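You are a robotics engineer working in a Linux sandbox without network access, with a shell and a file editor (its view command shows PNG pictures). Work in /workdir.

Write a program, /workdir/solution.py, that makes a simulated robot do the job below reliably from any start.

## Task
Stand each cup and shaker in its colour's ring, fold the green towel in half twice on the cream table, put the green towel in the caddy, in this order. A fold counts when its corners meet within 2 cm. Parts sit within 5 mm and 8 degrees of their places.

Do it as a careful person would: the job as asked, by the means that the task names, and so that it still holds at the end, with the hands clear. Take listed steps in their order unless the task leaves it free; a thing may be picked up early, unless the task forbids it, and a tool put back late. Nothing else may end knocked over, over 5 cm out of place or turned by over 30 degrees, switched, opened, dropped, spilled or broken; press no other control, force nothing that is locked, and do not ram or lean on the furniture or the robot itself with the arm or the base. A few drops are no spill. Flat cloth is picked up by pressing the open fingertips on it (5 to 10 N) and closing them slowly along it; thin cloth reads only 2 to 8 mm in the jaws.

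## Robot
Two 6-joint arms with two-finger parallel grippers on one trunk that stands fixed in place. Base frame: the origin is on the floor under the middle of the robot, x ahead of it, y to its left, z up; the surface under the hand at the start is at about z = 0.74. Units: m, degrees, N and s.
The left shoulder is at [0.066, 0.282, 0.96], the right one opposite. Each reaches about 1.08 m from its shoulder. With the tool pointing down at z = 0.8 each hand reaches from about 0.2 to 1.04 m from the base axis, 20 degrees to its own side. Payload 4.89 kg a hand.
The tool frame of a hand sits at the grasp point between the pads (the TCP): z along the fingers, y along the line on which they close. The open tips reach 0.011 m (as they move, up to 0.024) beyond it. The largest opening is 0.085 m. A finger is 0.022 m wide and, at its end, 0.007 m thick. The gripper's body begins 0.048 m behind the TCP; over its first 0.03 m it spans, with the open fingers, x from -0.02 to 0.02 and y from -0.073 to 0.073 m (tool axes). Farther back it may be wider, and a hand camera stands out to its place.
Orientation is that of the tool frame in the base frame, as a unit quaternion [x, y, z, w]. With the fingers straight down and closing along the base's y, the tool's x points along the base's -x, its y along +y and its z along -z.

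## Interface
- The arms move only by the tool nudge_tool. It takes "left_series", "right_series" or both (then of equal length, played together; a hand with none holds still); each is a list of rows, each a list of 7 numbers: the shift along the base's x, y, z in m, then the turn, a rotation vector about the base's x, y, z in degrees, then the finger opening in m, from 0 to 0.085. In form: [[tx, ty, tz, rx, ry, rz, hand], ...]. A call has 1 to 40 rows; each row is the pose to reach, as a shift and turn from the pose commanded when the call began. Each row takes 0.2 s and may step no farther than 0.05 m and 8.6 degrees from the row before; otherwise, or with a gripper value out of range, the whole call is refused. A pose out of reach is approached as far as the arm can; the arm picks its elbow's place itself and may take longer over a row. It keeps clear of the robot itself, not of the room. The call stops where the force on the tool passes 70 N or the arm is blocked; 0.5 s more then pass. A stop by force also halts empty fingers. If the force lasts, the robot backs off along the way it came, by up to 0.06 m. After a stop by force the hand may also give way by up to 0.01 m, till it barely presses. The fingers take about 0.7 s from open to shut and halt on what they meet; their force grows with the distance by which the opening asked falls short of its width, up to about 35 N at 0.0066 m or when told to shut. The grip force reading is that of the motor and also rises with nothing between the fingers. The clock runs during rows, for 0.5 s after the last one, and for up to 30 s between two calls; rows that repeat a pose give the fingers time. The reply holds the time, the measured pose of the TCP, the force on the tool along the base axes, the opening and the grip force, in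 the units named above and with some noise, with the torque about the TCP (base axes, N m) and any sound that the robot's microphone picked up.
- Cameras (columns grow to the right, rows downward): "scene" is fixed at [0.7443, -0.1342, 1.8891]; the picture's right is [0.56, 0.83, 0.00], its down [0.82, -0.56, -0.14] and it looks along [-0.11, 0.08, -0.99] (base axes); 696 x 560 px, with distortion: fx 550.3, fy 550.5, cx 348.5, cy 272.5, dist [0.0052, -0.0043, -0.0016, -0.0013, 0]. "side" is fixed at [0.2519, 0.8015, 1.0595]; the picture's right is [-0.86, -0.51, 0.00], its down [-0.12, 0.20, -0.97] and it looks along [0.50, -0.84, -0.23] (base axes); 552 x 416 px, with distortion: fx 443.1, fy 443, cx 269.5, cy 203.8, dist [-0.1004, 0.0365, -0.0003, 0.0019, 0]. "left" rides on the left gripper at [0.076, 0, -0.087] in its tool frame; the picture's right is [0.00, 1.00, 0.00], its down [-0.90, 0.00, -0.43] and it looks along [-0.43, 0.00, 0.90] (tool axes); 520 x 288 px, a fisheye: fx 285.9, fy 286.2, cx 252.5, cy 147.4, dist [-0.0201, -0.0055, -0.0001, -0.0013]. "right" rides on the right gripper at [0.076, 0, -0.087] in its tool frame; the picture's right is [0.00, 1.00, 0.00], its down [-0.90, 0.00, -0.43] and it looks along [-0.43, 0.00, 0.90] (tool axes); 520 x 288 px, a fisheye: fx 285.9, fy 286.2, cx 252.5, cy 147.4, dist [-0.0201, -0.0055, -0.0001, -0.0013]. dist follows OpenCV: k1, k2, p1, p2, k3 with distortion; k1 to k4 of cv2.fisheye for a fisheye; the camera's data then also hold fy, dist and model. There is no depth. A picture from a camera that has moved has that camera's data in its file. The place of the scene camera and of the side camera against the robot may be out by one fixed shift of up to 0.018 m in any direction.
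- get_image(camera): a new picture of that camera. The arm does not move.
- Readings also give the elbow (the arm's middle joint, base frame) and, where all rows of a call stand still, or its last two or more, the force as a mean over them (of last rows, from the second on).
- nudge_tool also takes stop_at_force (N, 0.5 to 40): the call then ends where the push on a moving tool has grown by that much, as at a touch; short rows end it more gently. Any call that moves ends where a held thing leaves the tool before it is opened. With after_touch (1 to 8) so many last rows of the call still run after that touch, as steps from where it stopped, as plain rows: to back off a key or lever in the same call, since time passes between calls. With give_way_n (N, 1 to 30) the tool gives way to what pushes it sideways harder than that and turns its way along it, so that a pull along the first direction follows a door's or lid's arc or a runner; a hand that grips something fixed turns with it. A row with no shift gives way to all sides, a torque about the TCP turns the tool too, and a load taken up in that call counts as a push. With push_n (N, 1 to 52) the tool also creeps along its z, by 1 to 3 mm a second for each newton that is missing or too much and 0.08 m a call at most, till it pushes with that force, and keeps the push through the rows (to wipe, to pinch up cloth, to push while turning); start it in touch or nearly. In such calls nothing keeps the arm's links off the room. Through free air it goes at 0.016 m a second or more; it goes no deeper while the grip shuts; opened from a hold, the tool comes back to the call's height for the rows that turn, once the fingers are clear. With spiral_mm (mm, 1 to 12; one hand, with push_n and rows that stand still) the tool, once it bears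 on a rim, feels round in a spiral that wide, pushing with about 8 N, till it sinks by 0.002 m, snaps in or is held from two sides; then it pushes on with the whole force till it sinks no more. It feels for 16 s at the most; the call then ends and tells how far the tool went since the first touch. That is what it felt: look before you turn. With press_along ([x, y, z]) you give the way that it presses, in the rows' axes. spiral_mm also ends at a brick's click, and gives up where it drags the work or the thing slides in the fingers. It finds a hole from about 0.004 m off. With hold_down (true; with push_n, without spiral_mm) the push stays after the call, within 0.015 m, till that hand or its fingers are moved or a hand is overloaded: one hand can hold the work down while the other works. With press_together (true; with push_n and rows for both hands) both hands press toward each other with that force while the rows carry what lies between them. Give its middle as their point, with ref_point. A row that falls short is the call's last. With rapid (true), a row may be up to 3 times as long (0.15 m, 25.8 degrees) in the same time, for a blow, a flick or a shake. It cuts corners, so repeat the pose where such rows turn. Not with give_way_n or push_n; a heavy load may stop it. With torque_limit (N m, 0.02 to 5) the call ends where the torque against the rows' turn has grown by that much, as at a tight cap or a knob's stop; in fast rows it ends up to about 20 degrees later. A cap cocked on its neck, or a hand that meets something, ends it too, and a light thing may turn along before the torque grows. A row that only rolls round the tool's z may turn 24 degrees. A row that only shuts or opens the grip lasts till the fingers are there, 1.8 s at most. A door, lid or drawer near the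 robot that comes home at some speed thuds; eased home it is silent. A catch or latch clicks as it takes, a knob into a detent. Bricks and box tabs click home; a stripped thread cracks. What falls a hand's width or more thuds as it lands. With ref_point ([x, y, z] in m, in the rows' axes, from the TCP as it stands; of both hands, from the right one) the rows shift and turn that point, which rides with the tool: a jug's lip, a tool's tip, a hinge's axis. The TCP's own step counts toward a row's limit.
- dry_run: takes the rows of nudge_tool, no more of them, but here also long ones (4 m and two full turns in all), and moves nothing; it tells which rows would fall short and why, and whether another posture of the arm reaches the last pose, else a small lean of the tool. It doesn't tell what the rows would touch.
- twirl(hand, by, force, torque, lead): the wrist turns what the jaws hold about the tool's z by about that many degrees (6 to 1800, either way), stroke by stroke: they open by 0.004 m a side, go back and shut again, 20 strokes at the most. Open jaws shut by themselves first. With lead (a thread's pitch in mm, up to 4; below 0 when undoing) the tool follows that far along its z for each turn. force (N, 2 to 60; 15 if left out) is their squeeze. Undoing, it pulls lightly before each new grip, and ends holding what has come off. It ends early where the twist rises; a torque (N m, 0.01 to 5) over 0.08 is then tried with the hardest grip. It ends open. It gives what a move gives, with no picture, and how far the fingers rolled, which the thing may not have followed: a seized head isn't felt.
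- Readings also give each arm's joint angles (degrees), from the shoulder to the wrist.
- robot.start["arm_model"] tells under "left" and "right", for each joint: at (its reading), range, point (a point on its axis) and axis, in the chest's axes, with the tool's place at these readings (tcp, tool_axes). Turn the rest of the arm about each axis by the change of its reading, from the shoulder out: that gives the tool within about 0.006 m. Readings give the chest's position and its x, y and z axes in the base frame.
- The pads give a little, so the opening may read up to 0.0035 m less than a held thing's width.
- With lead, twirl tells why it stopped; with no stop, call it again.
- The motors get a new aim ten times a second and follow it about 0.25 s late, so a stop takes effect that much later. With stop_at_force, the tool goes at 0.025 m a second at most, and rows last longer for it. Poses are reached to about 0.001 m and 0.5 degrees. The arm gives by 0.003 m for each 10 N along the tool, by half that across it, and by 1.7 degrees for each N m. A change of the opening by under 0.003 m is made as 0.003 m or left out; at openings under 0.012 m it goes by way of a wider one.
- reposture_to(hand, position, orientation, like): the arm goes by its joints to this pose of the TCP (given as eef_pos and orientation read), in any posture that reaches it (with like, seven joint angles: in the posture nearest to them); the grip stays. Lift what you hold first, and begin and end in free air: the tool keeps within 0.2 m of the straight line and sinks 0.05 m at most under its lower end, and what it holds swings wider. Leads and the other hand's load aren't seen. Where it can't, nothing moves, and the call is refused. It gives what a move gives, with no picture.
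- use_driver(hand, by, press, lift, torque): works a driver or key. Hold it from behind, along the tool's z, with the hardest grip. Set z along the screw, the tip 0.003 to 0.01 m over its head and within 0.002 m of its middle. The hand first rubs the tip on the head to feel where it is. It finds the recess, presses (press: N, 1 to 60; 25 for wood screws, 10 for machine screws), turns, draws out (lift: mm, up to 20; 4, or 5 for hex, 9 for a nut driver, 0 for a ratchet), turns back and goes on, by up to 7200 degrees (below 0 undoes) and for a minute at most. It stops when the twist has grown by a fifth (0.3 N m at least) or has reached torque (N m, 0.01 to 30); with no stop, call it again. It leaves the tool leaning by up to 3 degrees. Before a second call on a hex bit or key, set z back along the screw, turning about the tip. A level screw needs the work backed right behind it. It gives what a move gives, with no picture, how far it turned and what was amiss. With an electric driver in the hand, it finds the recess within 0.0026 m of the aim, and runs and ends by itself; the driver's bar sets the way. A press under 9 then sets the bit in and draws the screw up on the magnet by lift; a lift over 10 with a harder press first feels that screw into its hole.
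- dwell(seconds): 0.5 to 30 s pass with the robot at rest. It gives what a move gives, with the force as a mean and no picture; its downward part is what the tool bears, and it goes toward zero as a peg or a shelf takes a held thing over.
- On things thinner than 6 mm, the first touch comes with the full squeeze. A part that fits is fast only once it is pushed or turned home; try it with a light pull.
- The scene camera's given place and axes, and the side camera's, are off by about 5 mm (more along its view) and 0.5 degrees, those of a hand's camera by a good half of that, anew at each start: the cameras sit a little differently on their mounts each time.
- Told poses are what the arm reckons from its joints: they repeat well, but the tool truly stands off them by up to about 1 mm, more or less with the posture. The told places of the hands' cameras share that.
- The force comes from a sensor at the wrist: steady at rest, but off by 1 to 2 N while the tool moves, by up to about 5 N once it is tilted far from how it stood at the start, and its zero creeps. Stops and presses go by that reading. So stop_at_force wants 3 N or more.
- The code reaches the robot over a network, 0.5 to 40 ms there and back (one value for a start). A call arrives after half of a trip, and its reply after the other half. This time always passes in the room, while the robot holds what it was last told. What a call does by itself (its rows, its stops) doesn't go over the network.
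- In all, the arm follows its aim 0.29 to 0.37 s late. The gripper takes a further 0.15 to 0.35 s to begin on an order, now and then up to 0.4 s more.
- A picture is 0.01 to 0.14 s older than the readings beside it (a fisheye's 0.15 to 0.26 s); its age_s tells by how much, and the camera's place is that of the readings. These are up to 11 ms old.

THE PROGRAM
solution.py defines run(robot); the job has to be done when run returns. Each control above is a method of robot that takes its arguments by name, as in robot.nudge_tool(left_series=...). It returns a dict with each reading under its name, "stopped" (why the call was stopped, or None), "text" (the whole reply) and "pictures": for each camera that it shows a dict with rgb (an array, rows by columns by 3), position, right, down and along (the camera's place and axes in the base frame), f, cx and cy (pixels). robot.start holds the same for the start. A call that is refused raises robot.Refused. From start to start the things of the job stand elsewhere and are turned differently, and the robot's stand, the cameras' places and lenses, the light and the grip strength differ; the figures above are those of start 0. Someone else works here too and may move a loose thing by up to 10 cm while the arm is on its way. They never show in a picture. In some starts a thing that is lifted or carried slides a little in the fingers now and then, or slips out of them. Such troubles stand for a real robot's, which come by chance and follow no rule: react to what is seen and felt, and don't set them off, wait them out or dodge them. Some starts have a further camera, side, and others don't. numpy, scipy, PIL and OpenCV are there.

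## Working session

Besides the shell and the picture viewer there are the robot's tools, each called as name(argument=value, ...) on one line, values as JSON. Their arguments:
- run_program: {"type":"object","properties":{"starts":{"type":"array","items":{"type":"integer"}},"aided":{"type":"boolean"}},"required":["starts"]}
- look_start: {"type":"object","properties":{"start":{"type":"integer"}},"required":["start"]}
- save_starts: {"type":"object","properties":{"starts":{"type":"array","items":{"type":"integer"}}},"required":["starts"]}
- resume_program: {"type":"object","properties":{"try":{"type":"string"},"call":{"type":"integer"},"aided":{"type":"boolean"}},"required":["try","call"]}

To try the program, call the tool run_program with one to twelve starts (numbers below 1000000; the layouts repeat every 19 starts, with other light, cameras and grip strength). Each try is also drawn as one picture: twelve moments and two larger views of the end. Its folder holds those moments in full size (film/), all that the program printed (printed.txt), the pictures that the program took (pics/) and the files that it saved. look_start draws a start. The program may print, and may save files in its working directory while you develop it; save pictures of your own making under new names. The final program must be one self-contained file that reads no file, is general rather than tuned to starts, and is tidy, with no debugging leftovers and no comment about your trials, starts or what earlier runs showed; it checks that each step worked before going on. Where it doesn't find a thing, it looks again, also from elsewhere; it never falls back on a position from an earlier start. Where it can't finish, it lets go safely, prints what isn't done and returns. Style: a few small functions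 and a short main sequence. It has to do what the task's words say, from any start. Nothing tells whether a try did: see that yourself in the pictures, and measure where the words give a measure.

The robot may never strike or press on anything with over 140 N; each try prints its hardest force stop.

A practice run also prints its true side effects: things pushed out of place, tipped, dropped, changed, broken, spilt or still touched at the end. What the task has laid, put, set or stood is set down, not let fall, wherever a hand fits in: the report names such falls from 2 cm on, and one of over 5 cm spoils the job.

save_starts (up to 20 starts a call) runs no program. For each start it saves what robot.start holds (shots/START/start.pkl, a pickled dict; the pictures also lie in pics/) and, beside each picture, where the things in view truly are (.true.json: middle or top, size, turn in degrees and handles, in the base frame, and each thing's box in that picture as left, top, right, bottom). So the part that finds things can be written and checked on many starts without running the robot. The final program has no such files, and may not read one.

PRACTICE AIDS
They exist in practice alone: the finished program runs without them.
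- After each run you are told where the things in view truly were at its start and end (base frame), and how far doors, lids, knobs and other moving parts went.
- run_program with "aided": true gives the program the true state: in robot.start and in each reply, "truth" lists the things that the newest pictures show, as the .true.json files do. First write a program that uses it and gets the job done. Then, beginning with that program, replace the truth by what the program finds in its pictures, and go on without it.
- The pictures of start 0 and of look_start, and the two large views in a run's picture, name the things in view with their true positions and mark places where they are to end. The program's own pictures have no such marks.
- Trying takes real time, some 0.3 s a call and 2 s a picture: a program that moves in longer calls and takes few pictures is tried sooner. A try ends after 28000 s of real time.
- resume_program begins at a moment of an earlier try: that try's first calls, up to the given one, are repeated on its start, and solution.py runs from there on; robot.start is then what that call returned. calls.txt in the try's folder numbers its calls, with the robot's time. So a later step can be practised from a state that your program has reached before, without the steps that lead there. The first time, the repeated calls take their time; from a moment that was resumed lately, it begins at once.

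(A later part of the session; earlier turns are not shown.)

```bash
cd /workdir && ls && wc -l src/*.py && cat build.sh && cat src/towel.py
```

```text
build.sh
calib011.pkl
claim
crop.py
f2.py
f2b.py
f2c.py
head.py
hook0.py
hook9.py
hookn.py
hookp.py
hookq.py
hookr.py
hooks.py
hooks2.py
hooks3.py
hooks4.py
hooks5.py
hookt.py
last.sh
lib.py
mont.py
pc.py
pics
r16.py
runs
shots
shots.py
sm.sh
solution.py
src
start0
starts.py
sumlog.py
t_cad.py
t_cell.py
t_close.py
t_close2.py
t_col.py
t_crop.py
t_crop2.py
t_dbg.py
t_dims.py
t_dims2.py
t_edge.py
t_end.py
t_fake.py
t_find.py
t_find2.py
t_find3.py
t_fing.py
t_flat.py
t_hand.py
t_hand2.py
t_hollow.py
t_hue.py
t_m.py
t_mid.py
t_o.py
t_pin.py
t_plan.py
t_prof.py
t_reach.py
t_rel.py
t_ring.py
t_s9.py
t_seat.py
t_skew.py
t_spine.py
t_start.py
t_stripe.py
t_table.py
t_tail.py
t_time.py
t_trail.py
t_v9.py
t_width.py
t_x.py
truth.txt
tu.py
tw.py
v
    67 src/caddy.py
    90 src/cloth.py
   113 src/cloth_old.py
    75 src/cloth_v3.py
    93 src/cloth_v4.py
    92 src/cloth_v5.py
    84 src/cloth_v6.py
   246 src/core.py
    59 src/dev.py
    46 src/exp1.py
    46 src/exp10.py
    69 src/exp11.py
    86 src/exp12.py
    45 src/exp13.py
    54 src/exp14.py
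    11 src/exp15.py
    47 src/exp16.py
    60 src/exp2.py
   100 src/exp3.py
    44 src/exp4.py
    41 src/exp5.py
    41 src/exp6.py
    60 src/exp7.py
    40 src/exp8.py
    64 src/exp9.py
    55 src/full.py
   228 src/handle.py
   217 src/handle_v1.py
    17 src/main.py
    43 src/move.py
    11 src/only.py
    18 src/p1.py
    15 src/p2.py
    20 src/p3.py
    17 src/p4.py
     6 src/p5.py
   228 src/pieces.py
   199 src/pieces_v1.py
    31 src/plan.py
    19 src/px.py
    23 src/res.py
   141 src/room.py
   141 src/room_v1.py
   452 src/towel.py
   283 src/towel_old.py
   372 src/towel_v2.py
   416 src/towel_v3.py
   348 src/towel_v4.py
   410 src/towel_v5.py
   405 src/towel_v6.py
     8 src/tr.py
   240 src/vision.py
  6136 total
#!/bin/bash
cd /workdir; F=""; for f in "$@"; do F="$F src/$f.py"; done; cat $F > solution.py; python3 -c "import ast;ast.parse(open('solution.py').read())" && date


# ---------------------------------------------------------------- holding the towel

PRESS = 7.0
TIP_INSET = 0.042
FLAP = 0.05
CLEAN_TIP = 0.6


@dataclass(frozen=True, eq=False)
class Pinch:
    """Where the fingers meet on the cloth, and the bearing from there into it, across which they close."""
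    xy: np.ndarray
    inward: float
    opening: float = 0.052
    yaw: float = 0.0
    splay: float = 45.0

    def suited(self, hand, aim):
        """The pinch with the wrist set so that it has room to bring the cloth round to that bearing."""
        best = facing(hand, self.xy) - wrap(aim - self.inward) / 2
        return replace(self, yaw=self.inward + 180 * np.round((best - self.inward) / 180))

    def pose(self, height):
        return pose(self.xy, TABLE_Z + tip_reach(self.opening) + height, self.yaw, self.opening)

    def slack(self, spot):
        """The shift toward that spot which makes up for the cloth that the pinch draws from there."""
        toward = unit(spot - self.xy)
        return abs(toward @ across(heading(self.inward))) * self.opening / 2 * toward

    def possible(self, room, hand):
        floor = 0.012 if room.in_caddy(self.xy) else 0.006
        return risk(hand, self.pose(floor)[None], room.table, room.clouds())[0] < 3


def corner_pinch(outline, tip):
    return Pinch(tip + TIP_INSET * outline.inward(tip), bearing(outline.inward(tip)))


def edge_pinch(spot, inward, opening=0.048, inset=0.014, splay=0.0):
    """The pinch that raises a pleat square to the edge at that spot."""
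    return Pinch(spot + inset * unit(inward), bearing(inward), opening, bearing(inward), splay)


def peel_pinch(outline):
    """The pinch that takes only the top layer of the folded towel, at its open corner."""
    tip = outline.extreme(135)
    inward = turned(outline.inward(tip), 45)
    return edge_pinch(tip - 0.035 * across(inward), inward, 0.046, 0.004)


def holding(room):
    return [h for h in HANDS if room.at[h][6] == 0 and room.width(h) > 0.0005]


def poise(room, pinches):
    if not all(p.possible(room, h) for h, p in pinches.items()):
        raise Mishap("the towel lies where it cannot be pinched")
    room.move({h: [opened(over(room.at[h]), p.opening), p.pose(0.14)] for h, p in pinches.items()})
    if any(norm(room.at[h][:3] - p.pose(0.14)[:3]) > 0.01 for h, p in pinches.items()):
        raise Mishap("the arms were stopped on their way")
    room.pinches.update(pinches)


def press(room, pinches, force=PRESS):
    """Lowers the open fingertips until each hand presses on the cloth with about that force."""
    room.move({h: [p.pose(0.025)] for h, p in pinches.items()}, hold=2)
    free = {h: room.force(h)[2] for h in pinches}
    room.move({h: [p.pose(0.0)] for h, p in pinches.items()}, step=0.005, stop_at_force=5)
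    for _ in range(12):
        excess = {h: room.force(h)[2] - free[h] - force for h in pinches}
        if max(map(abs, excess.values())) < 1.8:
            return
        room.move({h: [raised(room.at[h], 0.0004 * e)] for h, e in excess.items()})


def nip(room, pinches):
    """Presses the open fingertips on the towel, closes them slowly along it as their reach grows, and lifts a little."""
    press(room, pinches)
    ends = np.append(np.linspace(max(p.opening for p in pinches.values()), 0.013, 5)[1:], 0)
    widths = {h: np.append(p.opening, ends) for h, p in pinches.items()}
    rises = {h: tip_reach((w[1:] + w[:-1]) / 2) - tip_reach(w[0]) for h, w in widths.items()}
    middle = np.mean([p.xy for p in pinches.values()], axis=0)
    room.move({h: [opened(raised(shifted(room.at[h], p.slack(middle)), z), w) for z, w in zip(rises[h], ends)]
               for h, p in pinches.items()})
    room.move({h: [raised(room.at[h], 0.015)] for h in pinches}, step=0.02)


def pinch(room, pinches):
    """Gets hold of the towel with each of {hand: Pinch}."""
    poise(room, pinches)
    for _ in range(3):
        nip(room, pinches)
        pinches = {h: replace(p, xy=p.xy + 0.006 * heading(p.inward), opening=min(p.opening + 0.01, FULL_OPEN))
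                   for h, p in pinches.items() if h not in holding(room)}
        if not pinches:
            return
    raise Mishap("the towel was not caught")


def hold_pose(room, hand, xy, z, inward, lean=(0.0, 0.0)):
    """The pose in which the cloth leaves that hand at the bearing inward."""
    middle, grip = facing(hand, xy), room.pinches[hand]
    return pose(xy, z, middle + np.clip(wrap(grip.yaw + inward - grip.inward - middle), -158, 158), 0, lean)


def abreast(way):
    """The bearing from the right hand to the left when they stand in a line across that way."""
    return (way + 90) % 180


def inward_of(hand, way, splay):
    """The bearing of the cloth from a hand of a pair that goes that way: toward the other hand, and back by splay."""
    to_other = abreast(way) + 180 * (hand == "left")
    return to_other + splay * np.sign(wrap(way + 180 - to_other))


def pair(room, centre, z, span, way, lean=0.0):
    """Both hands side by side about that centre, set to go that way and leaning into it."""
    return {h: hold_pose(room, h, centre + SIDE[h] * span / 2 * heading(abreast(way)), z,
                         inward_of(h, way, room.pinches[h].splay), lean * heading(way)) for h in HANDS}


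def span_of(room):
    return norm(room.at["left"][:2] - room.at["right"][:2])


def carry(room, *stages, **options):
    """Moves through the stages, each {hand: pose}, and checks that the towel stays in the fingers."""
    held = holding(room)
    paths = {h: [eased(h, stage[h], room.table) for stage in stages] for h in stages[0]}
    for _ in range(4):
        stop = room.move(paths, **options)
        if holding(room) != held:
            raise Mishap("the towel slipped")
        if "left the tool" not in (stop or ""):
            return stop
        left = min(sum(norm(q[:3] - path[-1][:3]) < norm(room.at[h][:3] - path[-1][:3]) for q in path) for h, path in paths.items())
        paths = {h: path[-max(left, 1):] for h, path in paths.items()}
    return stop


def lift(room, z):
    if any(room.at[h][2] < z - 0.01 for h in holding(room)):
        carry(room, {h: raised(room.at[h], max(z - room.at[h][2], 0)) for h in holding(room)})


def trailing(hang, height=0.011, run_up=0.1):
    """Points (how far back, z) that draw cloth which hangs that far over the table, without slack, till the fingertips are at that height."""
    down = np.linspace(0.0, hang - height, 8)
    down = np.append(-0.03, down) if run_up else down
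    ahead = hang * (1 - np.minimum(1 - down / hang, 1) ** 1.7) + run_up * np.sqrt(ramp(down, -0.03, down[-1]))
    return list(zip(ahead[-1] - ahead, TABLE_Z + tip_reach(0) + hang - down))


def release(room, hands, z=0.775, opening=0.02):
    """Sets down what these hands hold of the towel and draws them back along the fingers."""
    if any(room.at[h][2] > z + 0.003 for h in hands):
        room.move({h: [raised(room.at[h], min(z - room.at[h][2], 0))] for h in hands}, step=0.02, stop_at_force=8)
    room.grip(hands, opening)
    backs = {h: shifted(room.at[h], rotation(room.at[h]).apply([0, 0, -0.05])) for h in hands}
    room.move({h: [q, eased(h, pose(q, max(q[2], TRAVEL_Z), q[5], opening), room.table)] for h, q in backs.items()})


def lay(room, stages):
    """Hangs the towel between the hands at the first stage, lets it come to rest and draws it through the others."""
    turn_abreast(room, stages[0])
    room.robot.dwell(seconds=0.5)
    carry(room, *stages[1:], step=0.03)


def stretch(room, centre, z, span, way):
    """Lifts the towel between the hands and parts them till it is taut, by that span at most; returns how far."""
    turn_abreast(room, pair(room, centre, z, min(span_of(room), 0.8 * span), way))
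    carry(room, pair(room, centre, z, span, way), step=0.003, stop_at_force=3)
    return span_of(room)


def turn_abreast(room, goal):
    """Lifts both hands and brings them to their goals while their line turns and changes its length evenly."""
    lift(room, min(goal["left"][2] - 0.12, TRAVEL_Z))
    ends = [np.array([poses["right"], poses["left"]]) for poses in (room.at, goal)]
    lines = [(90 + wrap(bearing(q[1] - q[0]) - 90), norm(q[1, :2] - q[0, :2])) for q in ends]
    stages = []
    for t in (0.25, 0.5, 0.75, 1.0):
        q, (way, length) = ((1 - t) * np.array(a) + t * np.array(b) for a, b in (ends, lines))
        q[:, :2] = q[:, :2].mean(axis=0) + np.outer((-0.5, 0.5), length * heading(way))
        stages.append(dict(right=q[0], left=q[1]))
    carry(room, *stages)


# ---------------------------------------------------------------- spreading the towel

def lane(room):
    """The y of the middle of the free strip between the caddy and the board."""
    x, y = room.grid.xy[:, 0, 0], room.grid.xy[0, :, 1]
    free = room.clearance()[abs(x - room.table[0] - 0.065) < 0.12].min(axis=0)
    return y[np.argmax(np.minimum(free, 0.21) - 0.2 * abs(y - room.caddy.centre[1] - 0.42))]


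def look_at_towel(room, xy, hands=HANDS):
    xy = np.clip(xy, (0.33, room.table[1] - 0.2), room.table + (0.2, 0.35))
    room.move({h: [over(room.at[h]), eased(h, pose(xy + (0, SIDE[h] * 0.17), 1.06, -90 * SIDE[h]), room.table)] for h in hands})
    return outline_in(room, room.look(*hands))


def outline_in(room, views, z=TABLE_Z + 0.002):
    room.note_flat_things(views)
    shakers = [piece.cloud() for piece in room.others() if piece.colour == "green"]
    return Outline([view.without(shakers) for view in views], room.table, z)


def find_towel(room):
    """Looks at the towel from near by: where the overview shows it, or else all over the table."""
    with suppress(Unseen):
        return look_at_towel(room, outline_in(room, room.overview()).centre)
    for spot in [room.table + (x, y) for x in (-0.22, 0.15) for y in (0.05, -0.2, 0.35)]:
        with suppress(Unseen):
            return look_at_towel(room, look_at_towel(room, spot).centre)
    raise Failed("the towel was not found")


def pinch_a_tip(room, outline):
    """Pinches the likeliest corner that a hand can get at, or else any part of the towel."""
    inner = outline.points[np.argsort(norm(outline.points - outline.centre))[::200]]
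    grips = [corner_pinch(outline, tip) for tip in outline.tips()] + [Pinch(xy, 0.0) for xy in inner]
    for grip in [peel_pinch(outline)] * room.folded + grips:
        for hand in sorted(HANDS, key=lambda h: norm(shoulder(h)[:2] - grip.xy)):
            grip = grip.suited(hand, grip.inward)
            if grip.possible(room, hand):
                room.park(OTHER[hand])
                return pinch(room, {hand: grip})
    raise Failed("the towel is out of reach")


def trail(room, hand, end, path):
    """Hangs the towel from this hand and trails it out to that side; returns its outline and its far tip."""
    side, other = SIDE[hand], OTHER[hand]
    x, y = max(room.table[0] - 0.22, 0.42), np.clip(lane(room), -0.08, 0.0)
    stages = [{hand: hold_pose(room, hand, (x, y + side * (end - back)), z, -90 * side)} for back, z in path]
    room.go(other, over(room.at[other]), eased(other, pose((x, y - side * 0.45), 1.0, 90 * side), room.table))
    lift(room, 1.15)
    carry(room, {hand: hold_pose(room, hand, (x, y), 1.33, -90 * side)}, stages[0])
    carry(room, *stages[1:], step=0.035)
    outline = look_at_towel(room, (x, y - side * 0.03), [other])
    return outline, outline.rim[np.argmax(norm(outline.rim - room.at[hand][:2] - (0, 0.12 * side)))]


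def take_tail(room, hand):
    """Trails the towel from this hand and pinches its far tip with the other; a short tail is trailed lower."""
    tail = 0.0
    with suppress(Unseen):
        for _ in range(3):
            outline, tip = trail(room, hand, 0.42, trailing(DIAGONAL - TIP_INSET - 0.016, 0.2))
            tail = norm(tip - room.at[hand][:2])
            if tail < 0.27 or outline.squareness(tip) > CLEAN_TIP:
                break
    if tail < 0.27:
        outline, tip = trail(room, hand, 0.2, trailing(0.34, 0.04))
    pinch(room, {OTHER[hand]: corner_pinch(outline, tip).suited(OTHER[hand], 90 * SIDE[hand])})


def take_diagonal(room):
    """From one hand's hold on the towel, gets hold of two opposite corners."""
    hand, span = holding(room)[0], DIAGONAL - 2 * TIP_INSET - 0.02
    for _ in range(4):
        take_tail(room, hand)
        room.pinches = {h: replace(p, splay=0.0) for h, p in room.pinches.items()}
        centre = np.array([max(room.table[0] - 0.22, 0.45), lane(room)])
        if stretch(room, centre, 0.97, span, 180) > span - 0.015:
            return
        carry(room, pair(room, centre, 0.85, span_of(room) - 0.03, 180))
        release(room, [hand], 0.85)
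        hand = OTHER[hand]
    raise Mishap("the towel is tangled")


def ear_near(outline, spot):
    return max(outline.tips(), key=lambda tip: outline.squareness(tip) - 4 * norm(tip - spot))


def take_short_edge(room):
    """Lays the towel doubled along the held diagonal, and moves one hand to the corner that then lies on top; returns that hand."""
    end, span = np.array([max(room.table[0] - 0.28, 0.43), max(lane(room), -0.1)]), span_of(room)
    for _ in range(3):
        lay(room, [pair(room, end + (back, 0), z, span, 180) for back, z in trailing(0.27, 0.035)])
        outline = outline_in(room, room.look("scene"))
        keeper = "left" if outline.stripe_bearing(end + (0.08, 0)) < 0 else "right"
        spot = end + (0.26, 0.1 * SIDE[keeper])
        ear = ear_near(outline, spot)
        if outline.squareness(ear) - 4 * norm(ear - spot) > CLEAN_TIP - 0.25:
            break
    other = OTHER[keeper]
    release(room, [other], 0.8)
    outline = look_at_towel(room, ear, [other])
    ear = ear_near(outline, ear)
    along = turned(outline.inward(ear), 45 * SIDE[other])
    room.pinches[keeper] = replace(room.pinches[keeper], splay=45.0)
    pinch(room, {other: edge_pinch(ear + FLAP * turned(along, -90 * SIDE[other]), along).suited(other, -90 * SIDE[other])})
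    return other


def lay_flat(room, span):
    """Lays the towel out, away from the robot, from the held ends of a short edge; returns its outline."""
    centre = np.array([max(room.table[0] - 0.115, 0.62), lane(room)])
    hang = LONG - FLAP - 0.015
    lay(room, [pair(room, centre + (hang - LONG / 2 - back, 0), z, span, 0) for back, z in trailing(hang)])
    release(room, HANDS)
    return look_at_towel(room, centre)


def edge_ends(outline, way, length):
    """The ends of the edge that faces that way, which should be about that long, and the direction from right to left."""
    if outline.edge_length(way) < 0.6 * length:
        raise Mishap("the towel lies in a heap")
    tips = outline.edge(way)
    return tips, unit(tips["left"] - tips["right"])


def unroll(room, outline, way):
    """Lays the towel out crosswise from the long edge that faces that way, so that the other long edge falls open."""
    tips, along = edge_ends(outline, way, LONG)
    pinch(room, {h: edge_pinch(tips[h] - 0.035 * SIDE[h] * along, -across(along), splay=90.0).suited(h, 0) for h in HANDS})
    end, span = np.array([0.42, lane(room)]), span_of(room)
    lay(room, [pair(room, end + (back, 0), z, span, 180) for back, z in trailing(SHORT - 0.029, run_up=0.06)])
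    release(room, HANDS)
    return look_at_towel(room, end + (SHORT / 2, 0))


def turn_over(room, outline, way):
    """Lays the spread towel out again, from the short edge that faces that way."""
    tips, along = edge_ends(outline, way, SHORT)
    pinch(room, {h: edge_pinch(tips[h] - FLAP * across(along), -SIDE[h] * along).suited(h, -90 * SIDE[h]) for h in HANDS})
    return lay_flat(room, span_of(room))


def spread(room):
    """Lays the towel out from any state, by way of a diagonal; returns its outline."""
    pinch_a_tip(room, find_towel(room))
    room.folded = False
    take_diagonal(room)
    at_edge = take_short_edge(room)
    outline = lay_flat(room, stretch(room, np.array([0.42, lane(room)]), 1.25, SHORT - 0.03, 0) - 0.012)
    if outline.edge_length(180) < SHORT - 0.04:
        outline = turn_over(room, unroll(room, outline, 90 * SIDE[at_edge]), 90)
    return outline


def lay_out(room):
    """Spreads the towel and turns it over until it lies flat, but for the flap where it was held; returns its outline."""
    outline = spread(room)
    for allowed in (0.0105, 0.012, 0.017, 0.022):
        outline = turn_over(room, outline, 180)
        gaps, errors = outline.flaws(LONG, SHORT)
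        if gaps.max() < allowed and abs(errors + (FLAP + 0.004, 0, FLAP + 0.004, 0)).max() < 0.014:
            return outline
    raise Mishap("the towel does not come to lie flat")


# ---------------------------------------------------------------- folding the towel and putting it away

SIZES = ((LONG, SHORT), (SHORT, LONG / 2), (LONG / 2, SHORT / 2))
FOLD_WAYS = (315, 0)
FOLD_LEANS = (40, 60)
FOLD_OPENINGS = (0.048, 0.051)
FOLD_INSETS = (0.014, 0.013)


def halving_line(outline, folds):
    """Where the line that halves the towel meets its left and its right edge."""
    sides = outline.long_sides()
    if folds:
        return {h: side.mean(axis=0) for h, side in sides.items()}
    ends = np.array([near + LONG / 2 * unit(far - near) for near, far in sides.values()])
    middle = ends.mean(axis=0)
    stripes = heading(np.mean([outline.stripe_bearing(middle + 0.55 * (end - middle)) % 180 for end in ends]))
    return {h: middle + dot(end - middle, stripes) * stripes for h, end in zip(sides, ends)}


def fold(room, outline, folds):
    """Lifts the towel, folded that often so far, by the ends of its halving line, and trails both halves onto the table."""
    spots = halving_line(outline, folds)
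    pinch(room, {h: edge_pinch(spots[h], spots[OTHER[h]] - spots[h], FOLD_OPENINGS[folds], FOLD_INSETS[folds]) for h in HANDS})
    room.folded = True
    way, half, span = FOLD_WAYS[folds], SIZES[folds][0] / 2, span_of(room)
    centre = np.array([max(room.table[0] - 0.12, 0.56) - 0.08 * folds, lane(room)])
    hang = half - 0.015
    lay(room, [pair(room, centre + (hang - half / 2 - back) * heading(way), z, span, way, FOLD_LEANS[folds])
               for back, z in trailing(hang)])
    release(room, HANDS)
    return look_at_towel(room, centre)


def check_fold(outline, folds, leeway):
    """The layers lie on each other if their common outline is the rectangle that so many folds make."""
    gaps, errors = outline.flaws(*SIZES[folds])
    if max(gaps.max() - 0.02, errors.max() - 0.013, -errors.min() - 0.016) > leeway:
        raise Mishap("the towel's corners do not meet")


def stow(room, outline):
    """Draws the folded towel by its closed corner over the caddy's wall into the compartment."""
    corners, half, inset = outline.corners(), np.array(SIZES[2][::-1]) * (0.5, -0.5), 0.02
    way = room.caddy.yaw + bearing(half)
    lead = np.argmax(corners @ heading(-45))
    inward = unit(unit(corners[(lead + 1) % 4] - corners[lead]) + unit(corners[lead - 1] - corners[lead]))
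    aim = bearing(inward) + wrap(way - bearing(corners[lead] - corners[lead - 2]))
    room.park("left")
    pinch(room, {"right": Pinch(corners[lead] + inset * inward, bearing(inward), 0.06).suited("right", aim)})
    end = room.caddy.world(COMPARTMENT + half) + (0.006 - inset) * heading(way)
    carry(room, *({"right": hold_pose(room, "right", end - back * heading(way), z, aim)}
                  for back, z in ((0.37, 0.84), (0.12, 0.84), (0, 0.785))), step=0.02)
    release(room, ["right"], 0.785)


def check_stowed(room):
    views = look_around(room, room.caddy.world(COMPARTMENT), 0.28, [0])
    outline = outline_in(room, views or room.overview(), CADDY_FLOOR + 0.006)
    outside = abs(turned(outline.rim - room.caddy.centre, -room.caddy.yaw) - COMPARTMENT) - COMPARTMENT_HALF
    gaps, errors = outline.flaws(*SIZES[2])
    if outside.max() > 0.018 or gaps.max() > 0.028 or errors.max() > 0.028 or outline.area < 0.85 * np.prod(SIZES[2]):
        raise Mishap("the towel does not lie folded in the caddy")


def let_go_of_towel(room):
    """Sets down whatever the hands hold of the towel, in the middle of the table."""
    held = holding(room)
    if held:
        by = np.array([max(room.table[0] - 0.15, 0.5), lane(room)]) - np.mean([room.at[h][:2] for h in held], axis=0)
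        room.move({h: [over(room.at[h]), shifted(over(room.at[h]), by)] for h in held})
        release(room, held, 0.8)


def put_towel_away(room):
    """Lays the towel out, folds it twice and stows it; begins again when a step fails."""
    for attempt in range(6):
        try:
            outline = lay_out(room)
            for folds in (0, 1):
                outline = fold(room, outline, folds)
                check_fold(outline, folds + 1, 0.001 * attempt)
            locate_caddy(room)
            stow(room, outline)
            check_stowed(room)
            room.stowed = True
            return
        except Mishap as mishap:
            print("Trying again:", mishap)
            let_go_of_towel(room)
    raise Failed("the towel could not be folded and stowed")
```

```bash
cd /workdir && cat src/cloth.py src/main.py
```

```text
# ---------------------------------------------------------------- seeing the towel

LONG, SHORT = 0.472, 0.333
DIAGONAL = np.hypot(LONG, SHORT)


def filled(green):
    return cv2.morphologyEx(green.astype(np.uint8), cv2.MORPH_CLOSE, disc(6))


class Outline:
    """The towel's shape on the table, as all the views together leave it."""

    def __init__(self, views, table, z=TABLE_Z + 0.002):
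        self.grid = grid = Grid(table, TABLE_HALF + 0.02, 0.002)
        clear, like = (np.array([grid.view(v.picture, image(v), z) for v in views])
                       for image in (lambda v: v.clear, lambda v: v.likeness("towel")))
        hidden = clear < 0.99
        nearest = np.argmin([norm(grid.xy - v.picture["position"][:2]) for v in views] + 9 * hidden, axis=0)
        self.green = np.take_along_axis(like * ~hidden, nearest[None], axis=0)[0]
        patches = filled(self.green > 0.5)
        for green, unknown in zip(like, hidden):
            patches &= cv2.dilate(filled((green > 0.3) | unknown), disc(2))
        contours = cv2.findContours(patches, cv2.RETR_EXTERNAL, cv2.CHAIN_APPROX_NONE)[0]
        if not contours or max(map(cv2.contourArea, contours)) * grid.cell ** 2 < 0.002:
            raise Unseen("the towel is not in view")
        contour = max(contours, key=cv2.contourArea)
        self.mask = cv2.drawContours(np.zeros_like(patches), [contour], -1, 1, -1)
        self.rim = grid.xy[contour[:, 0, 1], contour[:, 0, 0]]
        self.points = grid.xy[self.mask > 0]
        self.area = len(self.points) * grid.cell ** 2
        self.centre = self.points.mean(axis=0)

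    def extreme(self, way):
        return self.rim[np.argmax(heading(way) @ self.rim.T, axis=-1)]

    def inward(self, tip):
        return unit(self.points[norm(self.points - tip) < 0.045].mean(axis=0) - tip)

    def squareness(self, tip):
        """Up to 1, how much that tip looks like a corner of the towel that lies flat and free."""
        around = Grid((0, 0), 0.04, 0.002).xy.reshape(-1, 2)
        around = around[norm(around) < 0.04]
        inside = unit(around) @ self.inward(tip) > np.sqrt(0.5)
        spots = tip + around - 0.003 * self.inward(tip)
        return np.where(inside, self.grid.read(self.green, spots), -self.grid.read(self.mask, spots)).sum() / inside.sum()

    def tips(self):
        """The points that stick out, those most like a free corner first."""
        tips = np.unique(self.extreme(np.arange(0, 360, 10)), axis=0)
        return sorted(tips, key=lambda tip: -self.squareness(tip) - 2 * norm(tip - self.centre))

    def stripe_bearing(self, xy):
        """Which way, from -90 to 90, the stripes run around that point."""
        gx, gy = np.gradient(cv2.GaussianBlur(self.green, (0, 0), 1.0)) * cv2.erode(self.mask, disc(3))
        near = norm(self.grid.xy - xy) < 0.07
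        return bearing([(gy * gy - gx * gx)[near].sum(), -2 * (gx * gy)[near].sum()]) / 2

    def corners(self):
        """Where its four straight sides meet, counterclockwise and starting with a longer side."""
        body = self.grid.xy[cv2.morphologyEx(self.mask, cv2.MORPH_OPEN, disc(14)) > 0]
        box = cv2.boxPoints(cv2.minAreaRect((body if len(body) else self.rim).astype(np.float32))).astype(float)
        box = np.roll(box, int(norm(box[1] - box[0]) < norm(box[2] - box[1])), axis=0)
        normals, levels = [], []
        for a, b in zip(box, np.roll(box, -1, axis=0)):
            along, inside = (self.rim - a) @ unit(b - a), (self.rim - a) @ across(unit(b - a))
            side = self.rim[(abs(inside - 0.02) < 0.03) & (abs(along - norm(b - a) / 2) < 0.38 * norm(b - a))]
            line = cv2.fitLine(1000 * (side if len(side) > 9 else np.array([a, b])), cv2.DIST_L1, 0, 0.01, 0.01).ravel()
            normals.append(across(line[:2]))
            levels.append(normals[-1] @ line[2:] / 1000 - np.sign(normals[-1] @ (self.centre - a)) * self.grid.cell / 2)
        return np.array([np.linalg.lstsq([normals[i - 1], normals[i]], [levels[i - 1], levels[i]])[0] for i in range(4)], float)

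    def flaws(self, long, short):
        """How much is missing at each corner, and by how much each side differs from that of such a rectangle."""
        corners = self.corners()
        return cKDTree(self.points).query(corners)[0], norm(np.roll(corners, -1, axis=0) - corners) - (long, short, long, short)

    def edge(self, way):
        """The ends, one for each hand, of the edge that faces that way."""
        return {h: self.extreme(way - 45 * SIDE[h]) for h in HANDS}

    def edge_length(self, way):
        return norm(np.subtract(*self.edge(way).values()))

    def long_sides(self):
        """The longer sides, left and right, each as its near and its far corner."""
        sides = sorted(self.corners().reshape(2, 2, 2), key=lambda side: -side[:, 1].sum())
        return {h: side[np.argsort(side[:, 0])] for h, side in zip(HANDS, sides)}


# ---------------------------------------------------------------- the job

def run(robot):
    room = Room(robot)
    try:
        stand_pieces(room)
        put_towel_away(room)
        check_rings(room)
    except (Failed, Mishap) as trouble:
        print("Stopped:", trouble)
    let_go_of_towel(room)
    room.park(*HANDS)
    undone = [f"the {piece.name} is not in its ring" for piece in PIECES if piece.name not in room.placed]
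    undone += [] if room.stowed else ["the towel is not folded and in the caddy"]
    print("Not done: " + "; ".join(undone) if undone else "Done.")
```

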